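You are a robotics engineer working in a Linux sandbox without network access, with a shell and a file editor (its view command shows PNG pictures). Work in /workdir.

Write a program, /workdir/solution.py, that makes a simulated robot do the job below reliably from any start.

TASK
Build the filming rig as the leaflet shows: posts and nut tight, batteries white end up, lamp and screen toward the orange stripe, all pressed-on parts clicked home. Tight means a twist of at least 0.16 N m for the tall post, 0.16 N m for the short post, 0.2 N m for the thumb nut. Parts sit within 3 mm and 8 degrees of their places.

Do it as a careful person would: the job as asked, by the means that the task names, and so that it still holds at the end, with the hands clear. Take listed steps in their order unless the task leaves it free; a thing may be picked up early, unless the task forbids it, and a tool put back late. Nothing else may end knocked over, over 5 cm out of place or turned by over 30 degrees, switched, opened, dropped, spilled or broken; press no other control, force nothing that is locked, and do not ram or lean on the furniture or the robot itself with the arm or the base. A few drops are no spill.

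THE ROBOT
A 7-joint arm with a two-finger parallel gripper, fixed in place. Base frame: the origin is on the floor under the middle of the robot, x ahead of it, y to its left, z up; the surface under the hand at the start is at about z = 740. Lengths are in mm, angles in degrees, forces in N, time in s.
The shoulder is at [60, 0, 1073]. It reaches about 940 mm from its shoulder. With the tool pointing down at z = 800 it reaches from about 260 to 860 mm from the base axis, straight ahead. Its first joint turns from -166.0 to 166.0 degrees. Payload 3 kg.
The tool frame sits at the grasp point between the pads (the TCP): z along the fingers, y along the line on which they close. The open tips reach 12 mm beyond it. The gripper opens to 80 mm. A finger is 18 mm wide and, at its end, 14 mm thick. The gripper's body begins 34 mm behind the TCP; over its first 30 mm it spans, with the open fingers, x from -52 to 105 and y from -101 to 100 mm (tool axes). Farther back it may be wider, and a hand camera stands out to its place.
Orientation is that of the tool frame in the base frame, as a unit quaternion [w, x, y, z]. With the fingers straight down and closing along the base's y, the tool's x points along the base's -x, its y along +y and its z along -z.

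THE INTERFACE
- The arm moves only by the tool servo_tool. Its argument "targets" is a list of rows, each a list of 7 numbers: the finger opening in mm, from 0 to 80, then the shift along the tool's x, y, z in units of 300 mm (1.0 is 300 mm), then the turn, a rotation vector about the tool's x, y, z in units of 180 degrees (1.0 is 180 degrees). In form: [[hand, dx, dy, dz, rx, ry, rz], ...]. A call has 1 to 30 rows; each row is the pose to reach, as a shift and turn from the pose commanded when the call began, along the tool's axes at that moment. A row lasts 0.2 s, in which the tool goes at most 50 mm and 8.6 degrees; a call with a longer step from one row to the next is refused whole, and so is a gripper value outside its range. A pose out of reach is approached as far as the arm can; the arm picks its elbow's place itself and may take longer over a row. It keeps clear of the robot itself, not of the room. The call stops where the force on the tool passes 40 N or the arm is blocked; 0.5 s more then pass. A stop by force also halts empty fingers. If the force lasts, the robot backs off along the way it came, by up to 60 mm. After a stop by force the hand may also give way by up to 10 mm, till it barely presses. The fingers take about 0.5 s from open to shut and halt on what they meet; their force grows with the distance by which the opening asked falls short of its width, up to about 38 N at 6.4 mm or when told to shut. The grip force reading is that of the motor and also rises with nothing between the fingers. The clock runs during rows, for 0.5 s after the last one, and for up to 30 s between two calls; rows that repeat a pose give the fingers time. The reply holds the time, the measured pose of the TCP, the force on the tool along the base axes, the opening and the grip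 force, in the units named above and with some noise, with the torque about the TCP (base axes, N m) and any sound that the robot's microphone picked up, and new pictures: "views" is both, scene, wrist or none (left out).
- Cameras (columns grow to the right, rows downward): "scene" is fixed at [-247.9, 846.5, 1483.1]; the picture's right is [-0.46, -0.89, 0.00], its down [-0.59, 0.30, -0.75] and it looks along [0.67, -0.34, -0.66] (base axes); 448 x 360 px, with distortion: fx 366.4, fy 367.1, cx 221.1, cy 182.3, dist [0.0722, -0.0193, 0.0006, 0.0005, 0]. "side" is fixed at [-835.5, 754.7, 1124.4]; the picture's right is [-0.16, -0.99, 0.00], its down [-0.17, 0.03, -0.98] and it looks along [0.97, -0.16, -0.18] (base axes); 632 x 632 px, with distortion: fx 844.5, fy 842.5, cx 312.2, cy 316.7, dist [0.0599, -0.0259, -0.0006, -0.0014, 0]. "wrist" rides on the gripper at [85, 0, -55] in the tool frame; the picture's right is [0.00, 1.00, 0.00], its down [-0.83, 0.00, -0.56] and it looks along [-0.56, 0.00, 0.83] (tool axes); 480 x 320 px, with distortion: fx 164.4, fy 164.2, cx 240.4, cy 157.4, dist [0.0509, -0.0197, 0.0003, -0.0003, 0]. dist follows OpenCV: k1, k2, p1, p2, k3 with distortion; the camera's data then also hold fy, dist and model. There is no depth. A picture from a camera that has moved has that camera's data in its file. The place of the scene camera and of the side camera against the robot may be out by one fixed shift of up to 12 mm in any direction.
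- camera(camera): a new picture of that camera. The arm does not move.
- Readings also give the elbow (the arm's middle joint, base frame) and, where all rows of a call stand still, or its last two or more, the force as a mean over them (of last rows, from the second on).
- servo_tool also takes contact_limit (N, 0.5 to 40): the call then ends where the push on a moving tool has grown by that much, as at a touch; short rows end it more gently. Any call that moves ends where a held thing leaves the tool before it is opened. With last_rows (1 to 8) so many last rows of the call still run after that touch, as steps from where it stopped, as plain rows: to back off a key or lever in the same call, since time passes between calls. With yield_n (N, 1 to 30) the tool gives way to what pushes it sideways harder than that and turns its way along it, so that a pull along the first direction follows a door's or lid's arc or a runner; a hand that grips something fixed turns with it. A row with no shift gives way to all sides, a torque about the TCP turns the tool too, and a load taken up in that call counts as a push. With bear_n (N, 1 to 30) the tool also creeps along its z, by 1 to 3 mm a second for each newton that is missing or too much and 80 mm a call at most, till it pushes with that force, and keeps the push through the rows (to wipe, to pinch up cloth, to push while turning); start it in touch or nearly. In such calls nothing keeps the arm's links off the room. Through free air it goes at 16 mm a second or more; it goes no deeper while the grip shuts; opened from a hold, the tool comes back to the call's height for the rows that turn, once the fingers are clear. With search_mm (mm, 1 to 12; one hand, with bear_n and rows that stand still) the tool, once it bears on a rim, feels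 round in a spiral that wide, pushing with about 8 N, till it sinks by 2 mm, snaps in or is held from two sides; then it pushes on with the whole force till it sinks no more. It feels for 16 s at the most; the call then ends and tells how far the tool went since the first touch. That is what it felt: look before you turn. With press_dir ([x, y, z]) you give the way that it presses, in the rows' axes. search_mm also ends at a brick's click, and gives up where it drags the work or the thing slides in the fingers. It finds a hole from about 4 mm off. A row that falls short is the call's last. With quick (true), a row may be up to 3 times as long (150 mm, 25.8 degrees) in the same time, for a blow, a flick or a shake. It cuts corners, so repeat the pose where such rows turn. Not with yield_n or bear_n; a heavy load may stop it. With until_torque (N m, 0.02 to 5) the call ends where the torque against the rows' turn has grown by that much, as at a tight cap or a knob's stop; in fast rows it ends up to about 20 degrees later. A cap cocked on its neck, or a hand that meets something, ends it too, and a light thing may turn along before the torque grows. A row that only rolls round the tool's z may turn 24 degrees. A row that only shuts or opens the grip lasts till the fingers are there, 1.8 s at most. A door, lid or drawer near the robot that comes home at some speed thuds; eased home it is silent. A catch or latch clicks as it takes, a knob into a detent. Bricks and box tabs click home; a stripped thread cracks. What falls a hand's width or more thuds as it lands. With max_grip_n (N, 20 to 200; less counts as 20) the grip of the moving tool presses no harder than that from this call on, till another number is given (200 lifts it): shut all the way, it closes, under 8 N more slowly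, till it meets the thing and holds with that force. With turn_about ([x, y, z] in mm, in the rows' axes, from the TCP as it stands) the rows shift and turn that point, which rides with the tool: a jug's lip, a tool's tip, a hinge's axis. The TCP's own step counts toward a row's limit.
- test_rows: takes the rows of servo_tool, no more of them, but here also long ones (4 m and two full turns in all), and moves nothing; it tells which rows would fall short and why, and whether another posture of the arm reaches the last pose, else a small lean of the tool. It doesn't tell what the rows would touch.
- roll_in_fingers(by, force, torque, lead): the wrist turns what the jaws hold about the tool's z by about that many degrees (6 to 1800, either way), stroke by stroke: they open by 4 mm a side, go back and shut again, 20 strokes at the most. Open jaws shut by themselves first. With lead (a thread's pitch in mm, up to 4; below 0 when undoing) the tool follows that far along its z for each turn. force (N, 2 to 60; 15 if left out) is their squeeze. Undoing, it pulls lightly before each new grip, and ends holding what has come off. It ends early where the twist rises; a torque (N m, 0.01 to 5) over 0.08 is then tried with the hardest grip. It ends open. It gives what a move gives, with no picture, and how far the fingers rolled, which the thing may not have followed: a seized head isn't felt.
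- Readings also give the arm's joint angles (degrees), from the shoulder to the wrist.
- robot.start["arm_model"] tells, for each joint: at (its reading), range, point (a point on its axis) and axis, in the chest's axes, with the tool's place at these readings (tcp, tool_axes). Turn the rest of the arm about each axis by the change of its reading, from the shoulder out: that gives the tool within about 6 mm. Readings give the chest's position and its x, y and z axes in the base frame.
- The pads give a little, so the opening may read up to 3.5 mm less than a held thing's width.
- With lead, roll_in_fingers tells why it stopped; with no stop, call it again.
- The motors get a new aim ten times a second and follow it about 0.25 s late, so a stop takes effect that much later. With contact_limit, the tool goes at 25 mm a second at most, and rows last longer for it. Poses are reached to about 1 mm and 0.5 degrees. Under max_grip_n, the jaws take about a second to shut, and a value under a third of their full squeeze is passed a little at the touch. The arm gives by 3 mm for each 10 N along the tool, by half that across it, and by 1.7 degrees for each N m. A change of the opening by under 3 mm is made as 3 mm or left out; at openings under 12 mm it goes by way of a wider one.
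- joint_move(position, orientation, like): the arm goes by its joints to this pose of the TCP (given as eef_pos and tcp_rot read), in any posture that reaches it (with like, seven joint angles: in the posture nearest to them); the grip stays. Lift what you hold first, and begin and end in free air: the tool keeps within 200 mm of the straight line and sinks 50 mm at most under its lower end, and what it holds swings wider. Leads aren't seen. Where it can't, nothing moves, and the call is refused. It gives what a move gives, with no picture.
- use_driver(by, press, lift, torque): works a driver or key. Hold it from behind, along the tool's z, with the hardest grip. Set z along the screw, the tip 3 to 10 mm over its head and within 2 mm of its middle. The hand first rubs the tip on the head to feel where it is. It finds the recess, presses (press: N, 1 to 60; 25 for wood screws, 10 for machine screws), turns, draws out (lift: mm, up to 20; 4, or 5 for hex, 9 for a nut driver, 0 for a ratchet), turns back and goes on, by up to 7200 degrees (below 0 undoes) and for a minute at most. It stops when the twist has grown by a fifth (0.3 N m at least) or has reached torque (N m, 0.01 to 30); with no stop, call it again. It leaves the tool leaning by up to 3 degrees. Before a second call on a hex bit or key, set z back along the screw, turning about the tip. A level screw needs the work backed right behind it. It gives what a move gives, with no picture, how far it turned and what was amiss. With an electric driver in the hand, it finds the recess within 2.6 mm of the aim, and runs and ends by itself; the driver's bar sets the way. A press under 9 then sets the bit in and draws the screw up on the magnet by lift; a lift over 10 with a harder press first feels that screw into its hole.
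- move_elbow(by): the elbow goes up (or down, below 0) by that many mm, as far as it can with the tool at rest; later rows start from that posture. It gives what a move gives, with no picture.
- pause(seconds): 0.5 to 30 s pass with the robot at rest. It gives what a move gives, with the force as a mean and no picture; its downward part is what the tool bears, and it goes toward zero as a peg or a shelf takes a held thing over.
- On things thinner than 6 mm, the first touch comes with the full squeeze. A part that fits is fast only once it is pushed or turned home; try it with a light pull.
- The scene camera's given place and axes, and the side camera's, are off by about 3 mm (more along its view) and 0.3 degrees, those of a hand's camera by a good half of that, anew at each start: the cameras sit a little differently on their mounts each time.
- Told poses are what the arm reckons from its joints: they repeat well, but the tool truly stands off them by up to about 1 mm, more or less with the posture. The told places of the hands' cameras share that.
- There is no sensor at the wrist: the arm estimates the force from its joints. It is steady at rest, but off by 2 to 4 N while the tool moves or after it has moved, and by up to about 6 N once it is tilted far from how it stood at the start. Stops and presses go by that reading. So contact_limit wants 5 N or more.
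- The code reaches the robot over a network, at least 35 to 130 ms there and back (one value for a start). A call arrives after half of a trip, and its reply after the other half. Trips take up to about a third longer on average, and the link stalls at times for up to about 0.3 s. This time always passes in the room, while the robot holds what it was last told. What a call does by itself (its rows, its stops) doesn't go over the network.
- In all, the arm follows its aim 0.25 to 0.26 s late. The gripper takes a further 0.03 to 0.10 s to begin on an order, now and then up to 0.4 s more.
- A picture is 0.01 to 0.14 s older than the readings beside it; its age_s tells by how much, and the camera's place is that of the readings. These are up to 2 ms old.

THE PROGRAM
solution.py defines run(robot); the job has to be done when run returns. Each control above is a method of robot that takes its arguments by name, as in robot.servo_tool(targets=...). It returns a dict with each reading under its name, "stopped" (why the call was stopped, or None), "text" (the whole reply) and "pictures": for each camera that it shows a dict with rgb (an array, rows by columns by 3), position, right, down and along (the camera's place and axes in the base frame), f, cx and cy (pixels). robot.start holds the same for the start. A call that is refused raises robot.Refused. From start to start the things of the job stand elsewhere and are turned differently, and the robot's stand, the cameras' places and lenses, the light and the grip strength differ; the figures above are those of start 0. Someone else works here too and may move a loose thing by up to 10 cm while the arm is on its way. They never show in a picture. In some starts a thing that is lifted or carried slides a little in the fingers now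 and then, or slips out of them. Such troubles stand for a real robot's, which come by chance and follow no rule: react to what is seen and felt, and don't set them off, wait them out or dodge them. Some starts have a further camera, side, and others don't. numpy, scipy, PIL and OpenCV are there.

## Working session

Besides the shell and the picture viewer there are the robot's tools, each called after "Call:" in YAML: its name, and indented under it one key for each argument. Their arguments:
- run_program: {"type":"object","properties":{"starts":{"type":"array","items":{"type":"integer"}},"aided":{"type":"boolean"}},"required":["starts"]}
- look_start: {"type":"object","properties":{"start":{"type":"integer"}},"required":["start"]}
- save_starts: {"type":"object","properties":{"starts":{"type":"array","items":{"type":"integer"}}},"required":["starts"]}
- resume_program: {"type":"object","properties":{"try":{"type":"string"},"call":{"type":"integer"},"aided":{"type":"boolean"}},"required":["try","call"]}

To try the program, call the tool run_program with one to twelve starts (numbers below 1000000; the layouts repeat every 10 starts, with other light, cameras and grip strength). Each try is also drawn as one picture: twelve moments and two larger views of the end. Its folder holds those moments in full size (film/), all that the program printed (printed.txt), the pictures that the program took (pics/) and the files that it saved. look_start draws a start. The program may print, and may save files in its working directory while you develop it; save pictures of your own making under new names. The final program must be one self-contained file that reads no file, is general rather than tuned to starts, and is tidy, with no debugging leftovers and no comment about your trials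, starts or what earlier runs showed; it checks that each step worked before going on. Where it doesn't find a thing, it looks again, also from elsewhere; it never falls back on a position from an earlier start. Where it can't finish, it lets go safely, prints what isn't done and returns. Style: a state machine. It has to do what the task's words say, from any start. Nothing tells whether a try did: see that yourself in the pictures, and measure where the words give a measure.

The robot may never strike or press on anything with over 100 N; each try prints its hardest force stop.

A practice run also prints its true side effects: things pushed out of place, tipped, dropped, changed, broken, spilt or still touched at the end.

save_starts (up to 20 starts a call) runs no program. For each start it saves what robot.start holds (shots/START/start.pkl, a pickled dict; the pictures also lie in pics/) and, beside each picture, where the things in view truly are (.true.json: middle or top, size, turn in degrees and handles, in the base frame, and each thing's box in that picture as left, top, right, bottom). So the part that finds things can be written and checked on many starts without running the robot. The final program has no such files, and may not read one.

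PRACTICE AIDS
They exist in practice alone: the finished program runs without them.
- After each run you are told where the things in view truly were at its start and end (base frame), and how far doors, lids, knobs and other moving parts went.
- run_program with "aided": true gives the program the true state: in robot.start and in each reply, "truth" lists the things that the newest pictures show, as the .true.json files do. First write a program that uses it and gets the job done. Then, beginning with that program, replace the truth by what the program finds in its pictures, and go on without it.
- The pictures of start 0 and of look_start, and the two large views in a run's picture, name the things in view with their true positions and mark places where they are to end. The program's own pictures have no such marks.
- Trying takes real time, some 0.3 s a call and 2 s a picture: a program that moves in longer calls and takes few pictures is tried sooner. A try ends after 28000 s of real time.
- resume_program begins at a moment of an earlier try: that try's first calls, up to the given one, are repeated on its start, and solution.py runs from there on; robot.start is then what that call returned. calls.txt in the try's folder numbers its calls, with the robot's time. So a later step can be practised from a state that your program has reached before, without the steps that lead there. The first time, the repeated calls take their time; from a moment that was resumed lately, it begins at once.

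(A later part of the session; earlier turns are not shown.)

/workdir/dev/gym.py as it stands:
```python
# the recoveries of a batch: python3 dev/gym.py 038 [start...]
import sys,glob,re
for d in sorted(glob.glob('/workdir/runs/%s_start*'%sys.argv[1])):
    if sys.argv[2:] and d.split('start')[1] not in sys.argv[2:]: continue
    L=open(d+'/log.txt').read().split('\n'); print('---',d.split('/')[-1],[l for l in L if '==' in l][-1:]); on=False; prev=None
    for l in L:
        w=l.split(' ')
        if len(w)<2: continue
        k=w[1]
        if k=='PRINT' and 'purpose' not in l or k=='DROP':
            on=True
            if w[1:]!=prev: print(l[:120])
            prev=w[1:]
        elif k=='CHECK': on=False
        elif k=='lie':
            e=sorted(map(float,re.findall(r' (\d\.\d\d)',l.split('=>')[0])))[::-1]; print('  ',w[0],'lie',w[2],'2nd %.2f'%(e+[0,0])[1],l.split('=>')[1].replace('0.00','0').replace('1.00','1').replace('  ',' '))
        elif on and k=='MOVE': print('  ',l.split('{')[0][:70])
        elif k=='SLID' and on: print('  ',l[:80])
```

Call:
run_program:
  starts: [50,51,52,54,55,57,58,59]
  aided: true

```text
start 50: the program ran to its end; ended at 388 s after 185 calls; force stops 0; side effects: none; picture: runs/038_start50/film.png
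truly, at the start (base frame, mm): rig plate middle [494.0, 590.0, 757.0], turned -41.0 degrees; phone cradle middle [188.0, 840.0, 788.0], turned -18.0 degrees; smartphone middle [778.0, 441.0, 781.0], turned -46.0 degrees; microphone middle [746.0, 340.0, 795.0], turned -46.0 degrees; lamp filter middle [744.0, 407.0, 790.0], turned -46.0 degrees; battery middle [670.0, 419.0, 770.0], turned -46.0 degrees; battery middle [704.0, 383.0, 770.0], turned -46.0 degrees; tall post middle [308.0, 758.0, 776.0], turned 128.0 degrees; short post middle [467.0, 385.0, 764.0], turned 115.0 degrees; thumb nut middle [343.0, 506.0, 749.0], turned 169.0 degrees; video lamp middle [348.0, 834.0, 777.0], turned -63.0 degrees; battery cover middle [249.0, 557.0, 749.0], turned -57.0 degrees; top clamp middle [423.0, 461.0, 751.0], turned -35.0 degrees; microphone holder middle [566.0, 308.0, 762.0], turned -35.0 degrees; windscreen middle [698.0, 268.0, 762.0], turned -76.0 degrees
truly, at the end (base frame, mm): rig plate middle [494.0, 590.0, 757.0], turned -41.0 degrees; phone cradle middle [188.0, 840.0, 788.0], turned -18.0 degrees; smartphone middle [778.0, 441.0, 781.0], turned -46.0 degrees; microphone middle [746.0, 340.0, 795.0], turned -46.0 degrees; lamp filter middle [744.0, 407.0, 790.0], turned -46.0 degrees; battery middle [670.0, 419.0, 770.0], turned -46.0 degrees; battery middle [704.0, 383.0, 770.0], turned -46.0 degrees; tall post middle [65.0, 499.0, 776.0], turned 75.0 degrees; short post middle [467.0, 385.0, 764.0], turned 115.0 degrees; thumb nut middle [343.0, 506.0, 749.0], turned 169.0 degrees; video lamp middle [348.0, 834.0, 777.0], turned -63.0 degrees; battery cover middle [249.0, 557.0, 749.0], turned -57.0 degrees; top clamp middle [423.0, 461.0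, 751.0], turned -35.0 degrees; microphone holder middle [566.0, 308.0, 762.0], turned -35.0 degrees; windscreen middle [698.0, 268.0, 762.0], turned -76.0 degrees
tall post, carry: dropped on purpose
tall post, plan: no clear way was found
tall post, plan: no way to go on was found
tall post, plan: no way to go on was found
tall post, plan: no way to go on was found
tall post, plan: no way to go on was found
Not done: tall post, short post, cradle, nut, lamp, holder, left battery, right battery, filter, cover, phone, microphone, windscreen, clamp

start 51: the program did not end by itself; ended at 82 s after 45 calls; force stops 0; side effects: none; picture: runs/038_start51/film.png
truly, at the start (base frame, mm): rig plate middle [515.0, 620.0, 757.0], turned -61.0 degrees; phone cradle middle [151.0, 801.0, 788.0], turned -86.0 degrees; smartphone middle [813.0, 439.0, 781.0], turned -51.0 degrees; microphone middle [772.0, 342.0, 795.0], turned -51.0 degrees; lamp filter middle [775.0, 409.0, 790.0], turned -51.0 degrees; battery middle [703.0, 427.0, 770.0], turned -51.0 degrees; battery middle [734.0, 388.0, 770.0], turned -51.0 degrees; tall post middle [252.0, 750.0, 776.0], turned 121.0 degrees; short post middle [422.0, 368.0, 764.0], turned 156.0 degrees; thumb nut middle [331.0, 487.0, 749.0], turned 156.0 degrees; video lamp middle [378.0, 834.0, 777.0], turned -52.0 degrees; battery cover middle [201.0, 653.0, 749.0], turned -44.0 degrees; top clamp middle [431.0, 498.0, 751.0], turned -63.0 degrees; microphone holder middle [605.0, 401.0, 762.0], turned -29.0 degrees; windscreen middle [710.0, 293.0, 762.0], turned -10.0 degrees; parts block middle [775.0, 409.0, 752.0], turned -51.0 degrees
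truly, at the end (base frame, mm): rig plate middle [515.0, 620.0, 757.0], turned -61.0 degrees; phone cradle middle [151.0, 801.0, 788.0], turned -86.0 degrees; smartphone middle [813.0, 439.0, 781.0], turned -51.0 degrees; microphone middle [772.0, 342.0, 795.0], turned -51.0 degrees; lamp filter middle [775.0, 409.0, 790.0], turned -51.0 degrees; battery middle [703.0, 427.0, 770.0], turned -51.0 degrees; battery middle [734.0, 388.0, 770.0], turned -51.0 degrees; tall post middle [252.0, 750.0, 776.0], turned 121.0 degrees; short post middle [422.0, 368.0, 764.0], turned 156.0 degrees; thumb nut middle [331.0, 487.0, 749.0], turned 156.0 degrees; video lamp middle [378.0, 834.0, 777.0], turned -52.0 degrees; battery cover middle [201.0, 653.0, 749.0], turned -44.0 degrees; top clamp middle [431.0, 498.0, 751.0], turned -63.0 degrees; microphone holder middle [605.0, 401.0, 762.0], turned -29.0 degrees; windscreen middle [710.0, 293.0, 762.0], turned -10.0 degrees; leaflet middle [645.0, 794.0, 873.0], turned -45.0 degrees

start 52: the program ran to its end; ended at 2494 s after 1131 calls; force stops 1, the hardest at 40 N; side effects: none; picture: runs/038_start52/film.png
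truly, at the start (base frame, mm): rig plate middle [473.0, 589.0, 757.0], turned -43.0 degrees; phone cradle middle [172.0, 745.0, 788.0], turned -71.0 degrees; smartphone middle [743.0, 474.0, 781.0], turned -42.0 degrees; microphone middle [717.0, 372.0, 795.0], turned -42.0 degrees; lamp filter middle [710.0, 438.0, 790.0], turned -42.0 degrees; battery middle [636.0, 446.0, 770.0], turned -42.0 degrees; battery middle [673.0, 412.0, 770.0], turned -42.0 degrees; tall post middle [452.0, 772.0, 776.0], turned 120.0 degrees; short post middle [563.0, 322.0, 764.0], turned 105.0 degrees; thumb nut middle [323.0, 544.0, 749.0], turned 131.0 degrees; video lamp middle [353.0, 820.0, 777.0], turned -59.0 degrees; battery cover middle [278.0, 792.0, 749.0], turned -25.0 degrees; top clamp middle [412.0, 458.0, 751.0], turned -47.0 degrees; microphone holder middle [632.0, 339.0, 762.0], turned -32.0 degrees; windscreen middle [668.0, 204.0, 762.0], turned -49.0 degrees
truly, at the end (base frame, mm): rig plate middle [472.0, 587.0, 757.0], turned -42.0 degrees; phone cradle middle [470.0, 585.0, 799.0], turned -42.0 degrees; smartphone middle [485.0, 603.0, 798.0], turned -42.0 degrees; microphone middle [579.0, 504.0, 855.0], turned -27.0 degrees; lamp filter middle [364.0, 669.0, 861.0], turned -42.0 degrees; battery middle [370.0, 698.0, 873.0], turned 47.0 degrees; battery middle [393.0, 677.0, 873.0], turned 161.0 degrees; tall post middle [379.0, 685.0, 788.0], turned 95.0 degrees; short post middle [579.0, 504.0, 775.0], turned -85.0 degrees; thumb nut middle [457.0, 571.0, 772.0], turned -108.0 degrees; video lamp middle [376.0, 682.0, 849.0], turned -42.0 degrees; battery cover middle [381.0, 688.0, 896.0], turned -42.0 degrees; top clamp middle [331.0, 475.0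, 751.0], turned -99.0 degrees; microphone holder middle [579.0, 504.0, 809.0], turned -23.0 degrees; windscreen middle [579.0, 504.0, 899.0], turned -15.0 degrees; parts block middle [665.0, 408.0, 752.0], turned -42.0 degrees
short post, carry: dropped on purpose
lamp, carry: dropped on purpose
holder, carry: the arm was stopped on its way: stopped in row 7: the held thing left the tool; the commanded pose is now the measured one
left battery, carry: dropped on purpose
right battery, carry: dropped on purpose
right battery, plan: no way to go on was found
right battery, plan: no way to go on was found
right battery, plan: no way to go on was found
filter, carry: dropped on purpose
filter, insert: the filter did not go in
filter, insert: the arm was stopped on its way: stopped in row 2: the force on the tool passed its limit at 40 N (the readings are from after the stop); the commanded pose is now the measured one
filter, insert: the filter did not go in
clamp, carry: dropped on purpose
clamp, grip: the fingers did not get the clamp
clamp, grip: the fingers did not get the clamp
clamp, grip: the fingers did not get the clamp
clamp, grip: the fingers did not get the clamp
clamp, plan: no way to go on was found
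Not done: clamp

start 54: the program ran to its end; ended at 576 s after 263 calls; force stops 0; side effects: none; picture: runs/038_start54/film.png
truly, at the start (base frame, mm): rig plate middle [530.0, 577.0, 757.0], turned -40.0 degrees; phone cradle middle [183.0, 769.0, 788.0], turned -78.0 degrees; smartphone middle [788.0, 418.0, 781.0], turned -56.0 degrees; microphone middle [739.0, 324.0, 795.0], turned -56.0 degrees; lamp filter middle [748.0, 391.0, 790.0], turned -56.0 degrees; battery middle [677.0, 415.0, 770.0], turned -56.0 degrees; battery middle [705.0, 374.0, 770.0], turned -56.0 degrees; tall post middle [426.0, 786.0, 776.0], turned 131.0 degrees; short post middle [477.0, 420.0, 764.0], turned 170.0 degrees; thumb nut middle [332.0, 511.0, 749.0], turned 136.0 degrees; video lamp middle [353.0, 835.0, 777.0], turned -21.0 degrees; battery cover middle [353.0, 725.0, 749.0], turned -39.0 degrees; top clamp middle [431.0, 455.0, 751.0], turned -77.0 degrees; microphone holder middle [482.0, 351.0, 762.0], turned -61.0 degrees; windscreen middle [572.0, 229.0, 762.0], turned -36.0 degrees
truly, at the end (base frame, mm): rig plate middle [530.0, 577.0, 757.0], turned -40.0 degrees; phone cradle middle [183.0, 769.0, 788.0], turned -78.0 degrees; smartphone middle [788.0, 418.0, 781.0], turned -56.0 degrees; microphone middle [739.0, 324.0, 795.0], turned -56.0 degrees; lamp filter middle [748.0, 391.0, 790.0], turned -56.0 degrees; battery middle [677.0, 415.0, 770.0], turned -56.0 degrees; battery middle [705.0, 374.0, 770.0], turned -56.0 degrees; tall post middle [426.0, 783.0, 776.0], turned 131.0 degrees; short post middle [477.0, 420.0, 764.0], turned 170.0 degrees; thumb nut middle [332.0, 511.0, 749.0], turned 136.0 degrees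; video lamp middle [353.0, 835.0, 777.0], turned -21.0 degrees; battery cover middle [253.0, 628.0, 749.0], turned -36.0 degrees; top clamp middle [431.0, 455.0, 751.0], turned -77.0 degrees; microphone holder middle [482.0, 351.0, 762.0], turned -61.0 degrees; windscreen middle [572.0, 229.0, 762.0], turned -36.0 degrees
tall post, carry: dropped on purpose
tall post, plan: not found: tall post
tall post, plan: no way to go on was found
tall post, plan: no way to go on was found
tall post, plan: no way to go on was found
tall post, plan: no way to go on was found
Not done: tall post, short post, cradle, nut, lamp, holder, left battery, right battery, filter, cover, phone, microphone, windscreen, clamp

start 55: the program ran to its end; ended at 189 s after 89 calls; force stops 0; side effects: none; picture: runs/038_start55/film.png
truly, at the start (base frame, mm): rig plate middle [508.0, 594.0, 757.0], turned -52.0 degrees; phone cradle middle [193.0, 822.0, 788.0], turned -55.0 degrees; smartphone middle [810.0, 438.0, 781.0], turned -38.0 degrees; microphone middle [792.0, 334.0, 795.0], turned -38.0 degrees; lamp filter middle [780.0, 400.0, 790.0], turned -38.0 degrees; battery middle [705.0, 401.0, 770.0], turned -38.0 degrees; battery middle [745.0, 371.0, 770.0], turned -38.0 degrees; tall post middle [315.0, 687.0, 776.0], turned 123.0 degrees; short post middle [552.0, 375.0, 764.0], turned 145.0 degrees; thumb nut middle [325.0, 550.0, 749.0], turned 155.0 degrees; video lamp middle [355.0, 826.0, 777.0], turned -34.0 degrees; battery cover middle [211.0, 642.0, 749.0], turned -45.0 degrees; top clamp middle [431.0, 485.0, 751.0], turned -46.0 degrees; microphone holder middle [453.0, 328.0, 762.0], turned -34.0 degrees; windscreen middle [641.0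, 189.0, 762.0], turned -48.0 degrees; parts block middle [780.0, 400.0, 752.0], turned -38.0 degrees
truly, at the end (base frame, mm): rig plate middle [518.0, 571.0, 757.0], turned -51.0 degrees; phone cradle middle [193.0, 822.0, 788.0], turned -55.0 degrees; smartphone middle [810.0, 438.0, 781.0], turned -38.0 degrees; microphone middle [792.0, 334.0, 795.0], turned -38.0 degrees; lamp filter middle [780.0, 400.0, 790.0], turned -38.0 degrees; battery middle [705.0, 401.0, 770.0], turned -38.0 degrees; battery middle [745.0, 371.0, 770.0], turned -38.0 degrees; tall post middle [313.0, 687.0, 776.0], turned 123.0 degrees; short post middle [552.0, 375.0, 764.0], turned 145.0 degrees; thumb nut middle [325.0, 550.0, 749.0], turned 155.0 degrees; video lamp middle [355.0, 826.0, 777.0], turned -34.0 degrees; battery cover middle [211.0, 642.0, 749.0], turned -45.0 degrees; top clamp middle [431.0, 485.0, 751.0], turned -46.0 degrees; microphone holder middle [453.0, 328.0, 762.0], turned -34.0 degrees; windscreen middle [641.0, 189.0, 762.0], turned -48.0 degrees
tall post, carry: dropped on purpose
tall post, plan: no way to go on was found
tall post, plan: no way to go on was found
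tall post, plan: no way to go on was found
tall post, plan: no way to go on was found
tall post, plan: no way to go on was found
Not done: tall post, short post, cradle, nut, lamp, holder, left battery, right battery, filter, cover, phone, microphone, windscreen, clamp

start 57: the program ran to its end; ended at 1195 s after 394 calls; force stops 0; side effects: none; picture: runs/038_start57/film.png
truly, at the start (base frame, mm): rig plate middle [660.0, 150.0, 757.0], turned -90.0 degrees; phone cradle middle [604.0, 525.0, 788.0], turned -86.0 degrees; smartphone middle [804.0, -194.0, 781.0], turned -59.0 degrees; microphone middle [751.0, -285.0, 795.0], turned -59.0 degrees; lamp filter middle [763.0, -219.0, 790.0], turned -59.0 degrees; battery middle [694.0, -191.0, 770.0], turned -59.0 degrees; battery middle [720.0, -233.0, 770.0], turned -59.0 degrees; tall post middle [602.0, 363.0, 776.0], turned 99.0 degrees; short post middle [386.0, 18.0, 764.0], turned 84.0 degrees; thumb nut middle [475.0, 265.0, 749.0], turned 78.0 degrees; video lamp middle [675.0, 383.0, 777.0], turned -106.0 degrees; battery cover middle [497.0, 347.0, 749.0], turned -123.0 degrees; top clamp middle [542.0, 236.0, 751.0], turned -107.0 degrees; microphone holder middle [536.0, -109.0, 762.0], turned -85.0 degrees; windscreen middle [410.0, -151.0, 762.0], turned -70.0 degrees
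truly, at the end (base frame, mm): rig plate middle [659.0, 151.0, 757.0], turned -90.0 degrees; phone cradle middle [656.0, 152.0, 799.0], turned -89.0 degrees; smartphone middle [805.0, -194.0, 781.0], turned -59.0 degrees; microphone middle [751.0, -284.0, 795.0], turned -59.0 degrees; lamp filter middle [723.0, 59.0, 755.0], turned 178.0 degrees; battery middle [673.0, 302.0, 873.0], turned -14.0 degrees; battery middle [673.0, 270.0, 873.0], turned 0.0 degrees; tall post middle [669.0, 286.0, 788.0], turned 100.0 degrees; short post middle [669.0, 16.0, 775.0], turned 86.0 degrees; thumb nut middle [637.0, 151.0, 772.0], turned -179.0 degrees; video lamp middle [665.0, 286.0, 849.0], turned -90.0 degrees; battery cover middle [497.0, 347.0, 749.0], turned -123.0 degrees; top clamp middle [542.0, 236.0, 751.0], turned -107.0 degrees; microphone holder middle [669.0, 16.0, 809.0], turned -71.0 degrees; windscreen middle [410.0, -151.0, 762.0], turned -70.0 degrees; leaflet middle [859.0, 162.0, 873.0], turned -92.0 degrees
filter, carry: dropped on purpose
filter, plan: no way to go on was found
filter, plan: no way to go on was found
filter, plan: no way to go on was found
filter, plan: no way to go on was found
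filter, plan: no way to go on was found
Not done: filter, cover, phone, microphone, windscreen, clamp

start 58: the program ran to its end; ended at 180 s after 75 calls; force stops 0; side effects: none; picture: runs/038_start58/film.png
truly, at the start (base frame, mm): rig plate middle [507.0, 581.0, 757.0], turned -39.0 degrees; phone cradle middle [277.0, 845.0, 788.0], turned -39.0 degrees; smartphone middle [792.0, 447.0, 781.0], turned -43.0 degrees; microphone middle [765.0, 345.0, 795.0], turned -43.0 degrees; lamp filter middle [759.0, 412.0, 790.0], turned -43.0 degrees; battery middle [685.0, 420.0, 770.0], turned -43.0 degrees; battery middle [721.0, 386.0, 770.0], turned -43.0 degrees; tall post middle [340.0, 701.0, 776.0], turned 127.0 degrees; short post middle [472.0, 318.0, 764.0], turned 106.0 degrees; thumb nut middle [311.0, 541.0, 749.0], turned 99.0 degrees; video lamp middle [368.0, 794.0, 777.0], turned -49.0 degrees; battery cover middle [269.0, 594.0, 749.0], turned -56.0 degrees; top clamp middle [471.0, 445.0, 751.0], turned -64.0 degrees; microphone holder middle [592.0, 298.0, 762.0], turned -31.0 degrees; windscreen middle [652.0, 335.0, 762.0], turned -62.0 degrees
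truly, at the end (base frame, mm): rig plate middle [507.0, 581.0, 757.0], turned -39.0 degrees; phone cradle middle [277.0, 845.0, 788.0], turned -39.0 degrees; smartphone middle [792.0, 447.0, 781.0], turned -43.0 degrees; microphone middle [765.0, 345.0, 795.0], turned -43.0 degrees; lamp filter middle [759.0, 412.0, 790.0], turned -43.0 degrees; battery middle [685.0, 420.0, 770.0], turned -43.0 degrees; battery middle [721.0, 386.0, 770.0], turned -43.0 degrees; tall post middle [337.0, 733.0, 753.0], turned -135.0 degrees; short post middle [472.0, 318.0, 764.0], turned 106.0 degrees; thumb nut middle [311.0, 541.0, 749.0], turned 99.0 degrees; video lamp middle [368.0, 794.0, 777.0], turned -49.0 degrees; battery cover middle [269.0, 594.0, 749.0], turned -56.0 degrees; top clamp middle [471.0, 445.0, 751.0], turned -64.0 degrees; microphone holder middle [592.0, 298.0, 762.0], turned -31.0 degrees; windscreen middle [652.0, 335.0, 762.0], turned -62.0 degrees
tall post, carry: dropped on purpose
tall post, plan: no way to go on was found
tall post, plan: no way to go on was found
tall post, plan: no way to go on was found
tall post, plan: no way to go on was found
tall post, plan: no way to go on was found
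Not done: tall post, short post, cradle, nut, lamp, holder, left battery, right battery, filter, cover, phone, microphone, windscreen, clamp

start 59: the program ran to its end; ended at 1699 s after 708 calls; force stops 0; side effects: none; picture: runs/038_start59/film.png
truly, at the start (base frame, mm): rig plate middle [515.0, 628.0, 757.0], turned -48.0 degrees; phone cradle middle [166.0, 841.0, 788.0], turned -22.0 degrees; smartphone middle [801.0, 413.0, 781.0], turned -59.0 degrees; microphone middle [748.0, 322.0, 795.0], turned -59.0 degrees; lamp filter middle [760.0, 388.0, 790.0], turned -59.0 degrees; battery middle [691.0, 416.0, 770.0], turned -59.0 degrees; battery middle [716.0, 373.0, 770.0], turned -59.0 degrees; tall post middle [344.0, 743.0, 776.0], turned 152.0 degrees; short post middle [544.0, 307.0, 764.0], turned 135.0 degrees; thumb nut middle [276.0, 573.0, 749.0], turned 158.0 degrees; video lamp middle [370.0, 821.0, 777.0], turned -41.0 degrees; battery cover middle [212.0, 614.0, 749.0], turned -15.0 degrees; top clamp middle [426.0, 435.0, 751.0], turned -58.0 degrees; microphone holder middle [608.0, 323.0, 762.0], turned -52.0 degrees; windscreen middle [680.0, 266.0, 762.0], turned -31.0 degrees
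truly, at the end (base frame, mm): rig plate middle [513.0, 598.0, 757.0], turned -40.0 degrees; phone cradle middle [512.0, 596.0, 799.0], turned -39.0 degrees; smartphone middle [525.0, 615.0, 798.0], turned -39.0 degrees; microphone middle [624.0, 520.0, 855.0], turned -24.0 degrees; lamp filter middle [402.0, 675.0, 861.0], turned -40.0 degrees; battery middle [405.0, 705.0, 873.0], turned -14.0 degrees; battery middle [430.0, 685.0, 873.0], turned 51.0 degrees; tall post middle [415.0, 692.0, 788.0], turned 144.0 degrees; short post middle [624.0, 520.0, 775.0], turned 144.0 degrees; thumb nut middle [499.0, 581.0, 772.0], turned -105.0 degrees; video lamp middle [413.0, 689.0, 849.0], turned -40.0 degrees; battery cover middle [418.0, 695.0, 896.0], turned -39.0 degrees; top clamp middle [528.0, 617.0, 838.0], turned -39.0 degrees; microphone holder middle [624.0, 520.0, 809.0], turned -31.0 degrees; windscreen middle [624.0, 520.0, 899.0], turned -27.0 degrees
nut, carry: the arm was stopped on its way: stopped in row 6: the held thing left the tool; the commanded pose is now the measured one
filter, carry: dropped on purpose
filter, insert: the filter did not go in
filter, put_back: the filter did not go back
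The rig is built.
```

```bash
cd /workdir && python3 dev/gym.py 038 50 51 54 55 57 58 59; tail -3 runs/038_start51/log.txt | cut -c1-150
```

```text
--- 038_start50 ['#184 == FINISH tall post real 267s sim 378']
#57 DROP tall post row 1 foot 45 w 0.0
   #69 lie tall 2nd 0.39  0.44 up(0 1 0) at(329 738 755) ERR(-3.3 3.8 1.6 t90/90)
   #77 lie tall 2nd 0.36  0.38 up(0 1 0) at(332 734 755) ERR(0.5 -0.1 1.6 t90/90)
   #77 MOVE TURN tall post (0, 0, 15) lean 90 
   #88 SLID tall post ERR(0.1 2.5 5.0 t89/84)
   #106 lie tall 2nd 0.27  0.31 up(0 1 -0) at(65 577 755) ERR(0.1 19.5 1.6 t90/90)
   #106 MOVE TURN tall post (0, 0, 45) lean 67 
   #130 lie tall 2nd 0.08  0.08 up(0.02 -0.12 -0.99) at(69 524 775) ERR(3.6 24.7 -1.0 t0/173)
   #138 lie tall 2nd 0.15  0.20 up(0 1 0.08) at(-53 504 744) ERR(-117.5 4.8 -31.8 t0/85)
#140 PRINT tall post, plan: no clear way was found
   #148 lie tall 2nd 0.16  0.17 up(0 1 -0) at(-4 454 755) ERR(-68.8 -44.8 -21.4 t0/90)
   #156 lie tall 2nd 0.06  0.12 up(-0 1 -0.05) at(-34 469 757) ERR(-99.2 -30.2 -19.4 t0/93)
   #164 lie tall 2nd 0.16  0.20 up(0.01 1 -0) at(246 564 766) ERR(181.3 64.7 -9.8 t0/90)
   #172 lie tall 2nd 0.06  0.06 up(-0 -0 -1) at(254 541 796) ERR(189.4 41.9 19.7 t0/180)
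   #180 lie tall 2nd 0.21  0.22 up(0 1 0.02) at(-126 578 746) ERR(-190.8 78.8 -29.9 t0/89)
   #184 lie tall 2nd 0.28  0.30 up(0 1 0.01) at(-143 602 752) ERR(-207.9 102.7 -23.7 t0/89)
#184 PRINT tall post, plan: no way to go on was found
#185 PRINT Not done: tall post, short post, cradle, nut, lamp, holder, left battery, right battery, filter, cover, phone
--- 038_start51 []
--- 038_start54 ['#262 == FINISH tall post real 359s sim 569']
#75 DROP tall post row 1 foot 45 w 0.0
   #84 lie tall 2nd 0.48  0.51 up(-0 1 -0) at(493 849 754) ERR(66.5 66.3 -22.1 t0/90)
   #84 lie tall 2nd 0.00  0 up(0 0 1) at(0 0 36) ERR(-426.0 -783.0 -739.6)
   #92 lie tall 2nd 0.11  0.11 up(-0 1 0) at(192 760 766) ERR(-234.2 -22.5 -9.9 t0/90)
   #100 lie tall 2nd 0.20  0.21 up(-0 1 -0) at(405 651 765) ERR(-20.9 -131.6 -10.9 t0/90)
   #108 lie tall 2nd 0.16  0.16 up(-0.04 -0.02 -1) at(400 632 791) ERR(-25.8 -151.0 15.3 t0/177)
   #112 lie tall 2nd 0.23  0.26 up(0 1 -0) at(321 823 829) ERR(-104.8 40.3 53.1 t0/90)
   #118 lie tall 2nd 0.17  0.17 up(0 1 0) at(327 831 829) ERR(-99.1 47.8 53.1 t0/90)
   #127 lie tall 2nd 0.22  0.22 up(-0 1 -0) at(483 564 765) ERR(56.6 -219.4 -10.9 t0/90)
   #135 lie tall 2nd 0.11  0.15 up(0 -0 -1) at(506 545 788) ERR(80.0 -237.6 12.4 t0/180)
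   #146 lie tall 2nd 0.08  0.11 up(0 0.99 0.12) at(9 447 749) ERR(-417.0 -335.8 -27.5 t0/83)
   #152 lie tall 2nd 0.15  0.15 up(-0.21 0.20 0.96) at(-14 931 783) ERR(-440.2 147.7 7.1 t0/17)
   #156 lie tall 2nd 0.17  0.17 up(0.02 0.13 0.99) at(-46 921 774) ERR(-472.3 138.5 -1.8 t0/8)
   #162 lie tall 2nd 0.25  0.43 up(0 1 0) at(703 615 754) ERR(277.2 -168.5 -22.1 t0/90)
   #162 lie tall 2nd 0.00  0 up(0 0 1) at(0 0 36) ERR(-426.0 -783.0 -739.6)
   #170 lie tall 2nd 0.10  0.14 up(0.17 0.03 -0.99) at(471 422 824) ERR(44.9 -361.1 48.0 t0/170)
   #178 lie tall 2nd 0.05  0.07 up(0 0 -1) at(479 423 825) ERR(53.4 -360.0 49.0 t0/180)
   #186 lie tall 2nd 0.00  0 up(0 0 1) at(0 0 36) ERR(-426.0 -783.0 -739.6)
   #194 lie tall 2nd 0.14  0.21 up(0 1 0.04) at(73 378 744) ERR(-352.6 -404.9 -31.5 t0/88)
   #202 lie tall 2nd 0.05  0.06 up(-0 1 0) at(31 408 754) ERR(-394.7 -374.9 -22.1 t0/90)
   #210 lie tall 2nd 0.21  0.22 up(-0 0 -1) at(607 465 788) ERR(181.1 -318.1 12.4 t0/180)
   #218 lie tall 2nd 0.15  0.16 up(0 1 -0) at(576 485 761) ERR(149.9 -297.9 -14.6 t0/90)
#218 PRINT tall post, plan: not found: tall post
   #226 lie tall 2nd 0.22  0.22 up(0 0 -1) at(502 545 788) ERR(76.0 -237.6 12.4 t0/180)
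   #234 lie tall 2nd 0.17  0.18 up(-0 1 -0) at(486 559 765) ERR(60.3 -224.3 -10.9 t0/90)
   #242 lie tall 2nd 0.19  0.22 up(0 1 0) at(417 601 765) ERR(-8.6 -182.5 -10.9 t0/90)
   #250 lie tall 2nd 0.16  0.18 up(-0 -0 -1) at(393 633 788) ERR(-33.2 -149.6 12.4 t0/180)
   #256 lie tall 2nd 0.24  0.27 up(-0 -0 -1) at(742 567 777) ERR(315.9 -215.6 1.2 t0/180)
   #262 lie tall 2nd 0.21  0.24 up(0 1 0) at(710 594 754) ERR(284.3 -189.1 -22.1 t0/90)
#262 PRINT tall post, plan: no way to go on was found
#263 PRINT Not done: tall post, short post, cradle, nut, lamp, holder, left battery, right battery, filter, cover, phone
--- 038_start55 ['#88 == FINISH tall post real 179s sim 181']
#71 DROP tall post row 0 foot 45 w 0.0
   #82 lie tall 2nd 0.19  0.30 up(0 1 -0.04) at(359 809 825) ERR(46.2 121.5 49.4 t0/92)
   #88 lie tall 2nd 0.19  0.24 up(-0 1 0) at(352 811 829) ERR(38.7 123.7 52.9 t0/90)
#88 PRINT tall post, plan: no way to go on was found
#89 PRINT Not done: tall post, short post, cradle, nut, lamp, holder, left battery, right battery, filter, cover, phone,
--- 038_start57 ['#393 == FINISH filter real 650s sim 1187']
#373 DROP filter row 9 foot 185 w 0.0
   #385 lie filter 2nd 0.77  0.77 up(0.32 0.95 0.02) at(724 59 755) ERR(0.5 0.5 -0.1 y18.9 t88/89)
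   #393 lie filter 2nd 0.74  0.75 up(-0.31 -0.95 0.03) at(723 59 755) ERR(0.2 0.5 0.1 y17.7 t88/88)
#393 PRINT filter, plan: no way to go on was found
#394 PRINT Not done: filter, cover, phone, microphone, windscreen, clamp
--- 038_start58 ['#74 == FINISH tall post real 169s sim 164']
#54 DROP tall post row 2 foot 38 w 0.0
   #66 lie tall 2nd 0.38  0.63 up(0 1 -0) at(337 733 754) ERR(0.3 -0.4 1.5 t90/90)
   #74 lie tall 2nd 0.37  0.57 up(0 1 -0) at(337 733 754) ERR(-0.2 -0.2 1.5 t90/90)
#74 PRINT tall post, plan: no way to go on was found
#75 PRINT Not done: tall post, short post, cradle, nut, lamp, holder, left battery, right battery, filter, cover, phone,
--- 038_start59 ['#707 == FINISH block real 946s sim 1694']
#186 PRINT nut, carry: the arm was stopped on its way: stopped in row 6: the held thing left the tool; the commanded pos
   #198 lie nut 2nd 0.47  0.48 up(-0 -0 1) at(271 572 750) ERR(0.3 -0.5 0.7)
   #206 lie nut 2nd 0.44  0.47 up(-0 -0 1) at(271 572 750) ERR(-0.1 -0.2 0.7)
   #206 MOVE MOUNT nut (0, 0, 15.5) lean 0 
#451 DROP filter row 3 foot 170 w 0.0
   #463 lie filter 2nd 0.28  0.38 up(-0 0.01 1) at(696 380 790) block ERR(0.2 0.6 0.1 y-0.0 t6/1)
   #471 lie filter 2nd 0.25  0.26 up(0 -0.04 1) at(699 383 790) block ERR(2.9 3.5 0.5 y1.3 t6/2)
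   #471 MOVE MOUNT filter (0, 0, 84) lean 0 
#508 PRINT filter, insert: the filter did not go in
#521 PRINT filter, put_back: the filter did not go back
   #524 SLID filter ERR(0.1 0.9 4.2 y0.5 t1/5)
#708 PRINT The rig is built.
#21 search leaflet 0.82:0.82 0.11 0.12 0.33 0.12 0.43 0.14 0.14 0.44 0.03 0.10 0.22 
#45 mount [-0.53 -1.95 -2.09] table 740.35
#45 search block 0.47:0.13 0.47 0.03 0.04 0.03 0.03 0.02 0.02 0.03 0.03 0.01 0.02 
```

```bash
cd /workdir; ls; wc -l src/*.py dev/*.py; ls runs | tail -30
```

```text
dev
pics
runs
shots
solution.py
src
start0
   245 src/a_geometry.py
   140 src/b_parts.py
   292 src/c_vision.py
    81 src/d_search.py
   170 src/e_arm.py
   212 src/f_bench.py
   234 src/g_finder.py
   302 src/h_planner.py
   366 src/i_builder.py
    11 dev/cal.py
    25 dev/col.py
    13 dev/col2.py
    19 dev/data.py
    22 dev/det.py
    21 dev/det2.py
    21 dev/det3.py
     7 dev/ed.py
     9 dev/exp.py
    35 dev/f1.py
    35 dev/f1g.py
    14 dev/f2.py
    75 dev/fit0.py
    75 dev/fitg.py
    17 dev/geo.py
    18 dev/gym.py
    16 dev/hand.py
    66 dev/hooks.py
    14 dev/lay.py
    15 dev/leaf.py
    36 dev/lib.py
    38 dev/lib2.py
     9 dev/mk.py
    54 dev/mo.py
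    17 dev/mont.py
    13 dev/near.py
    23 dev/ov.py
    43 dev/plan.py
     9 dev/rect.py
     9 dev/seek.py
    20 dev/sum.py
    18 dev/top.py
    31 dev/turn.py
  2890 total
027_start7
028_start1
029_start1
030_start1
030_start7
031_start1
032_start7
033_start30
033_start31
033_start32
033_start33
034_start40
034_start42
034_start43
034_start44
034_start45
034_start46
034_start48
034_start49
035_start45
036_start48
037_start48
038_start50
038_start51
038_start52
038_start54
038_start55
038_start57
038_start58
038_start59
```

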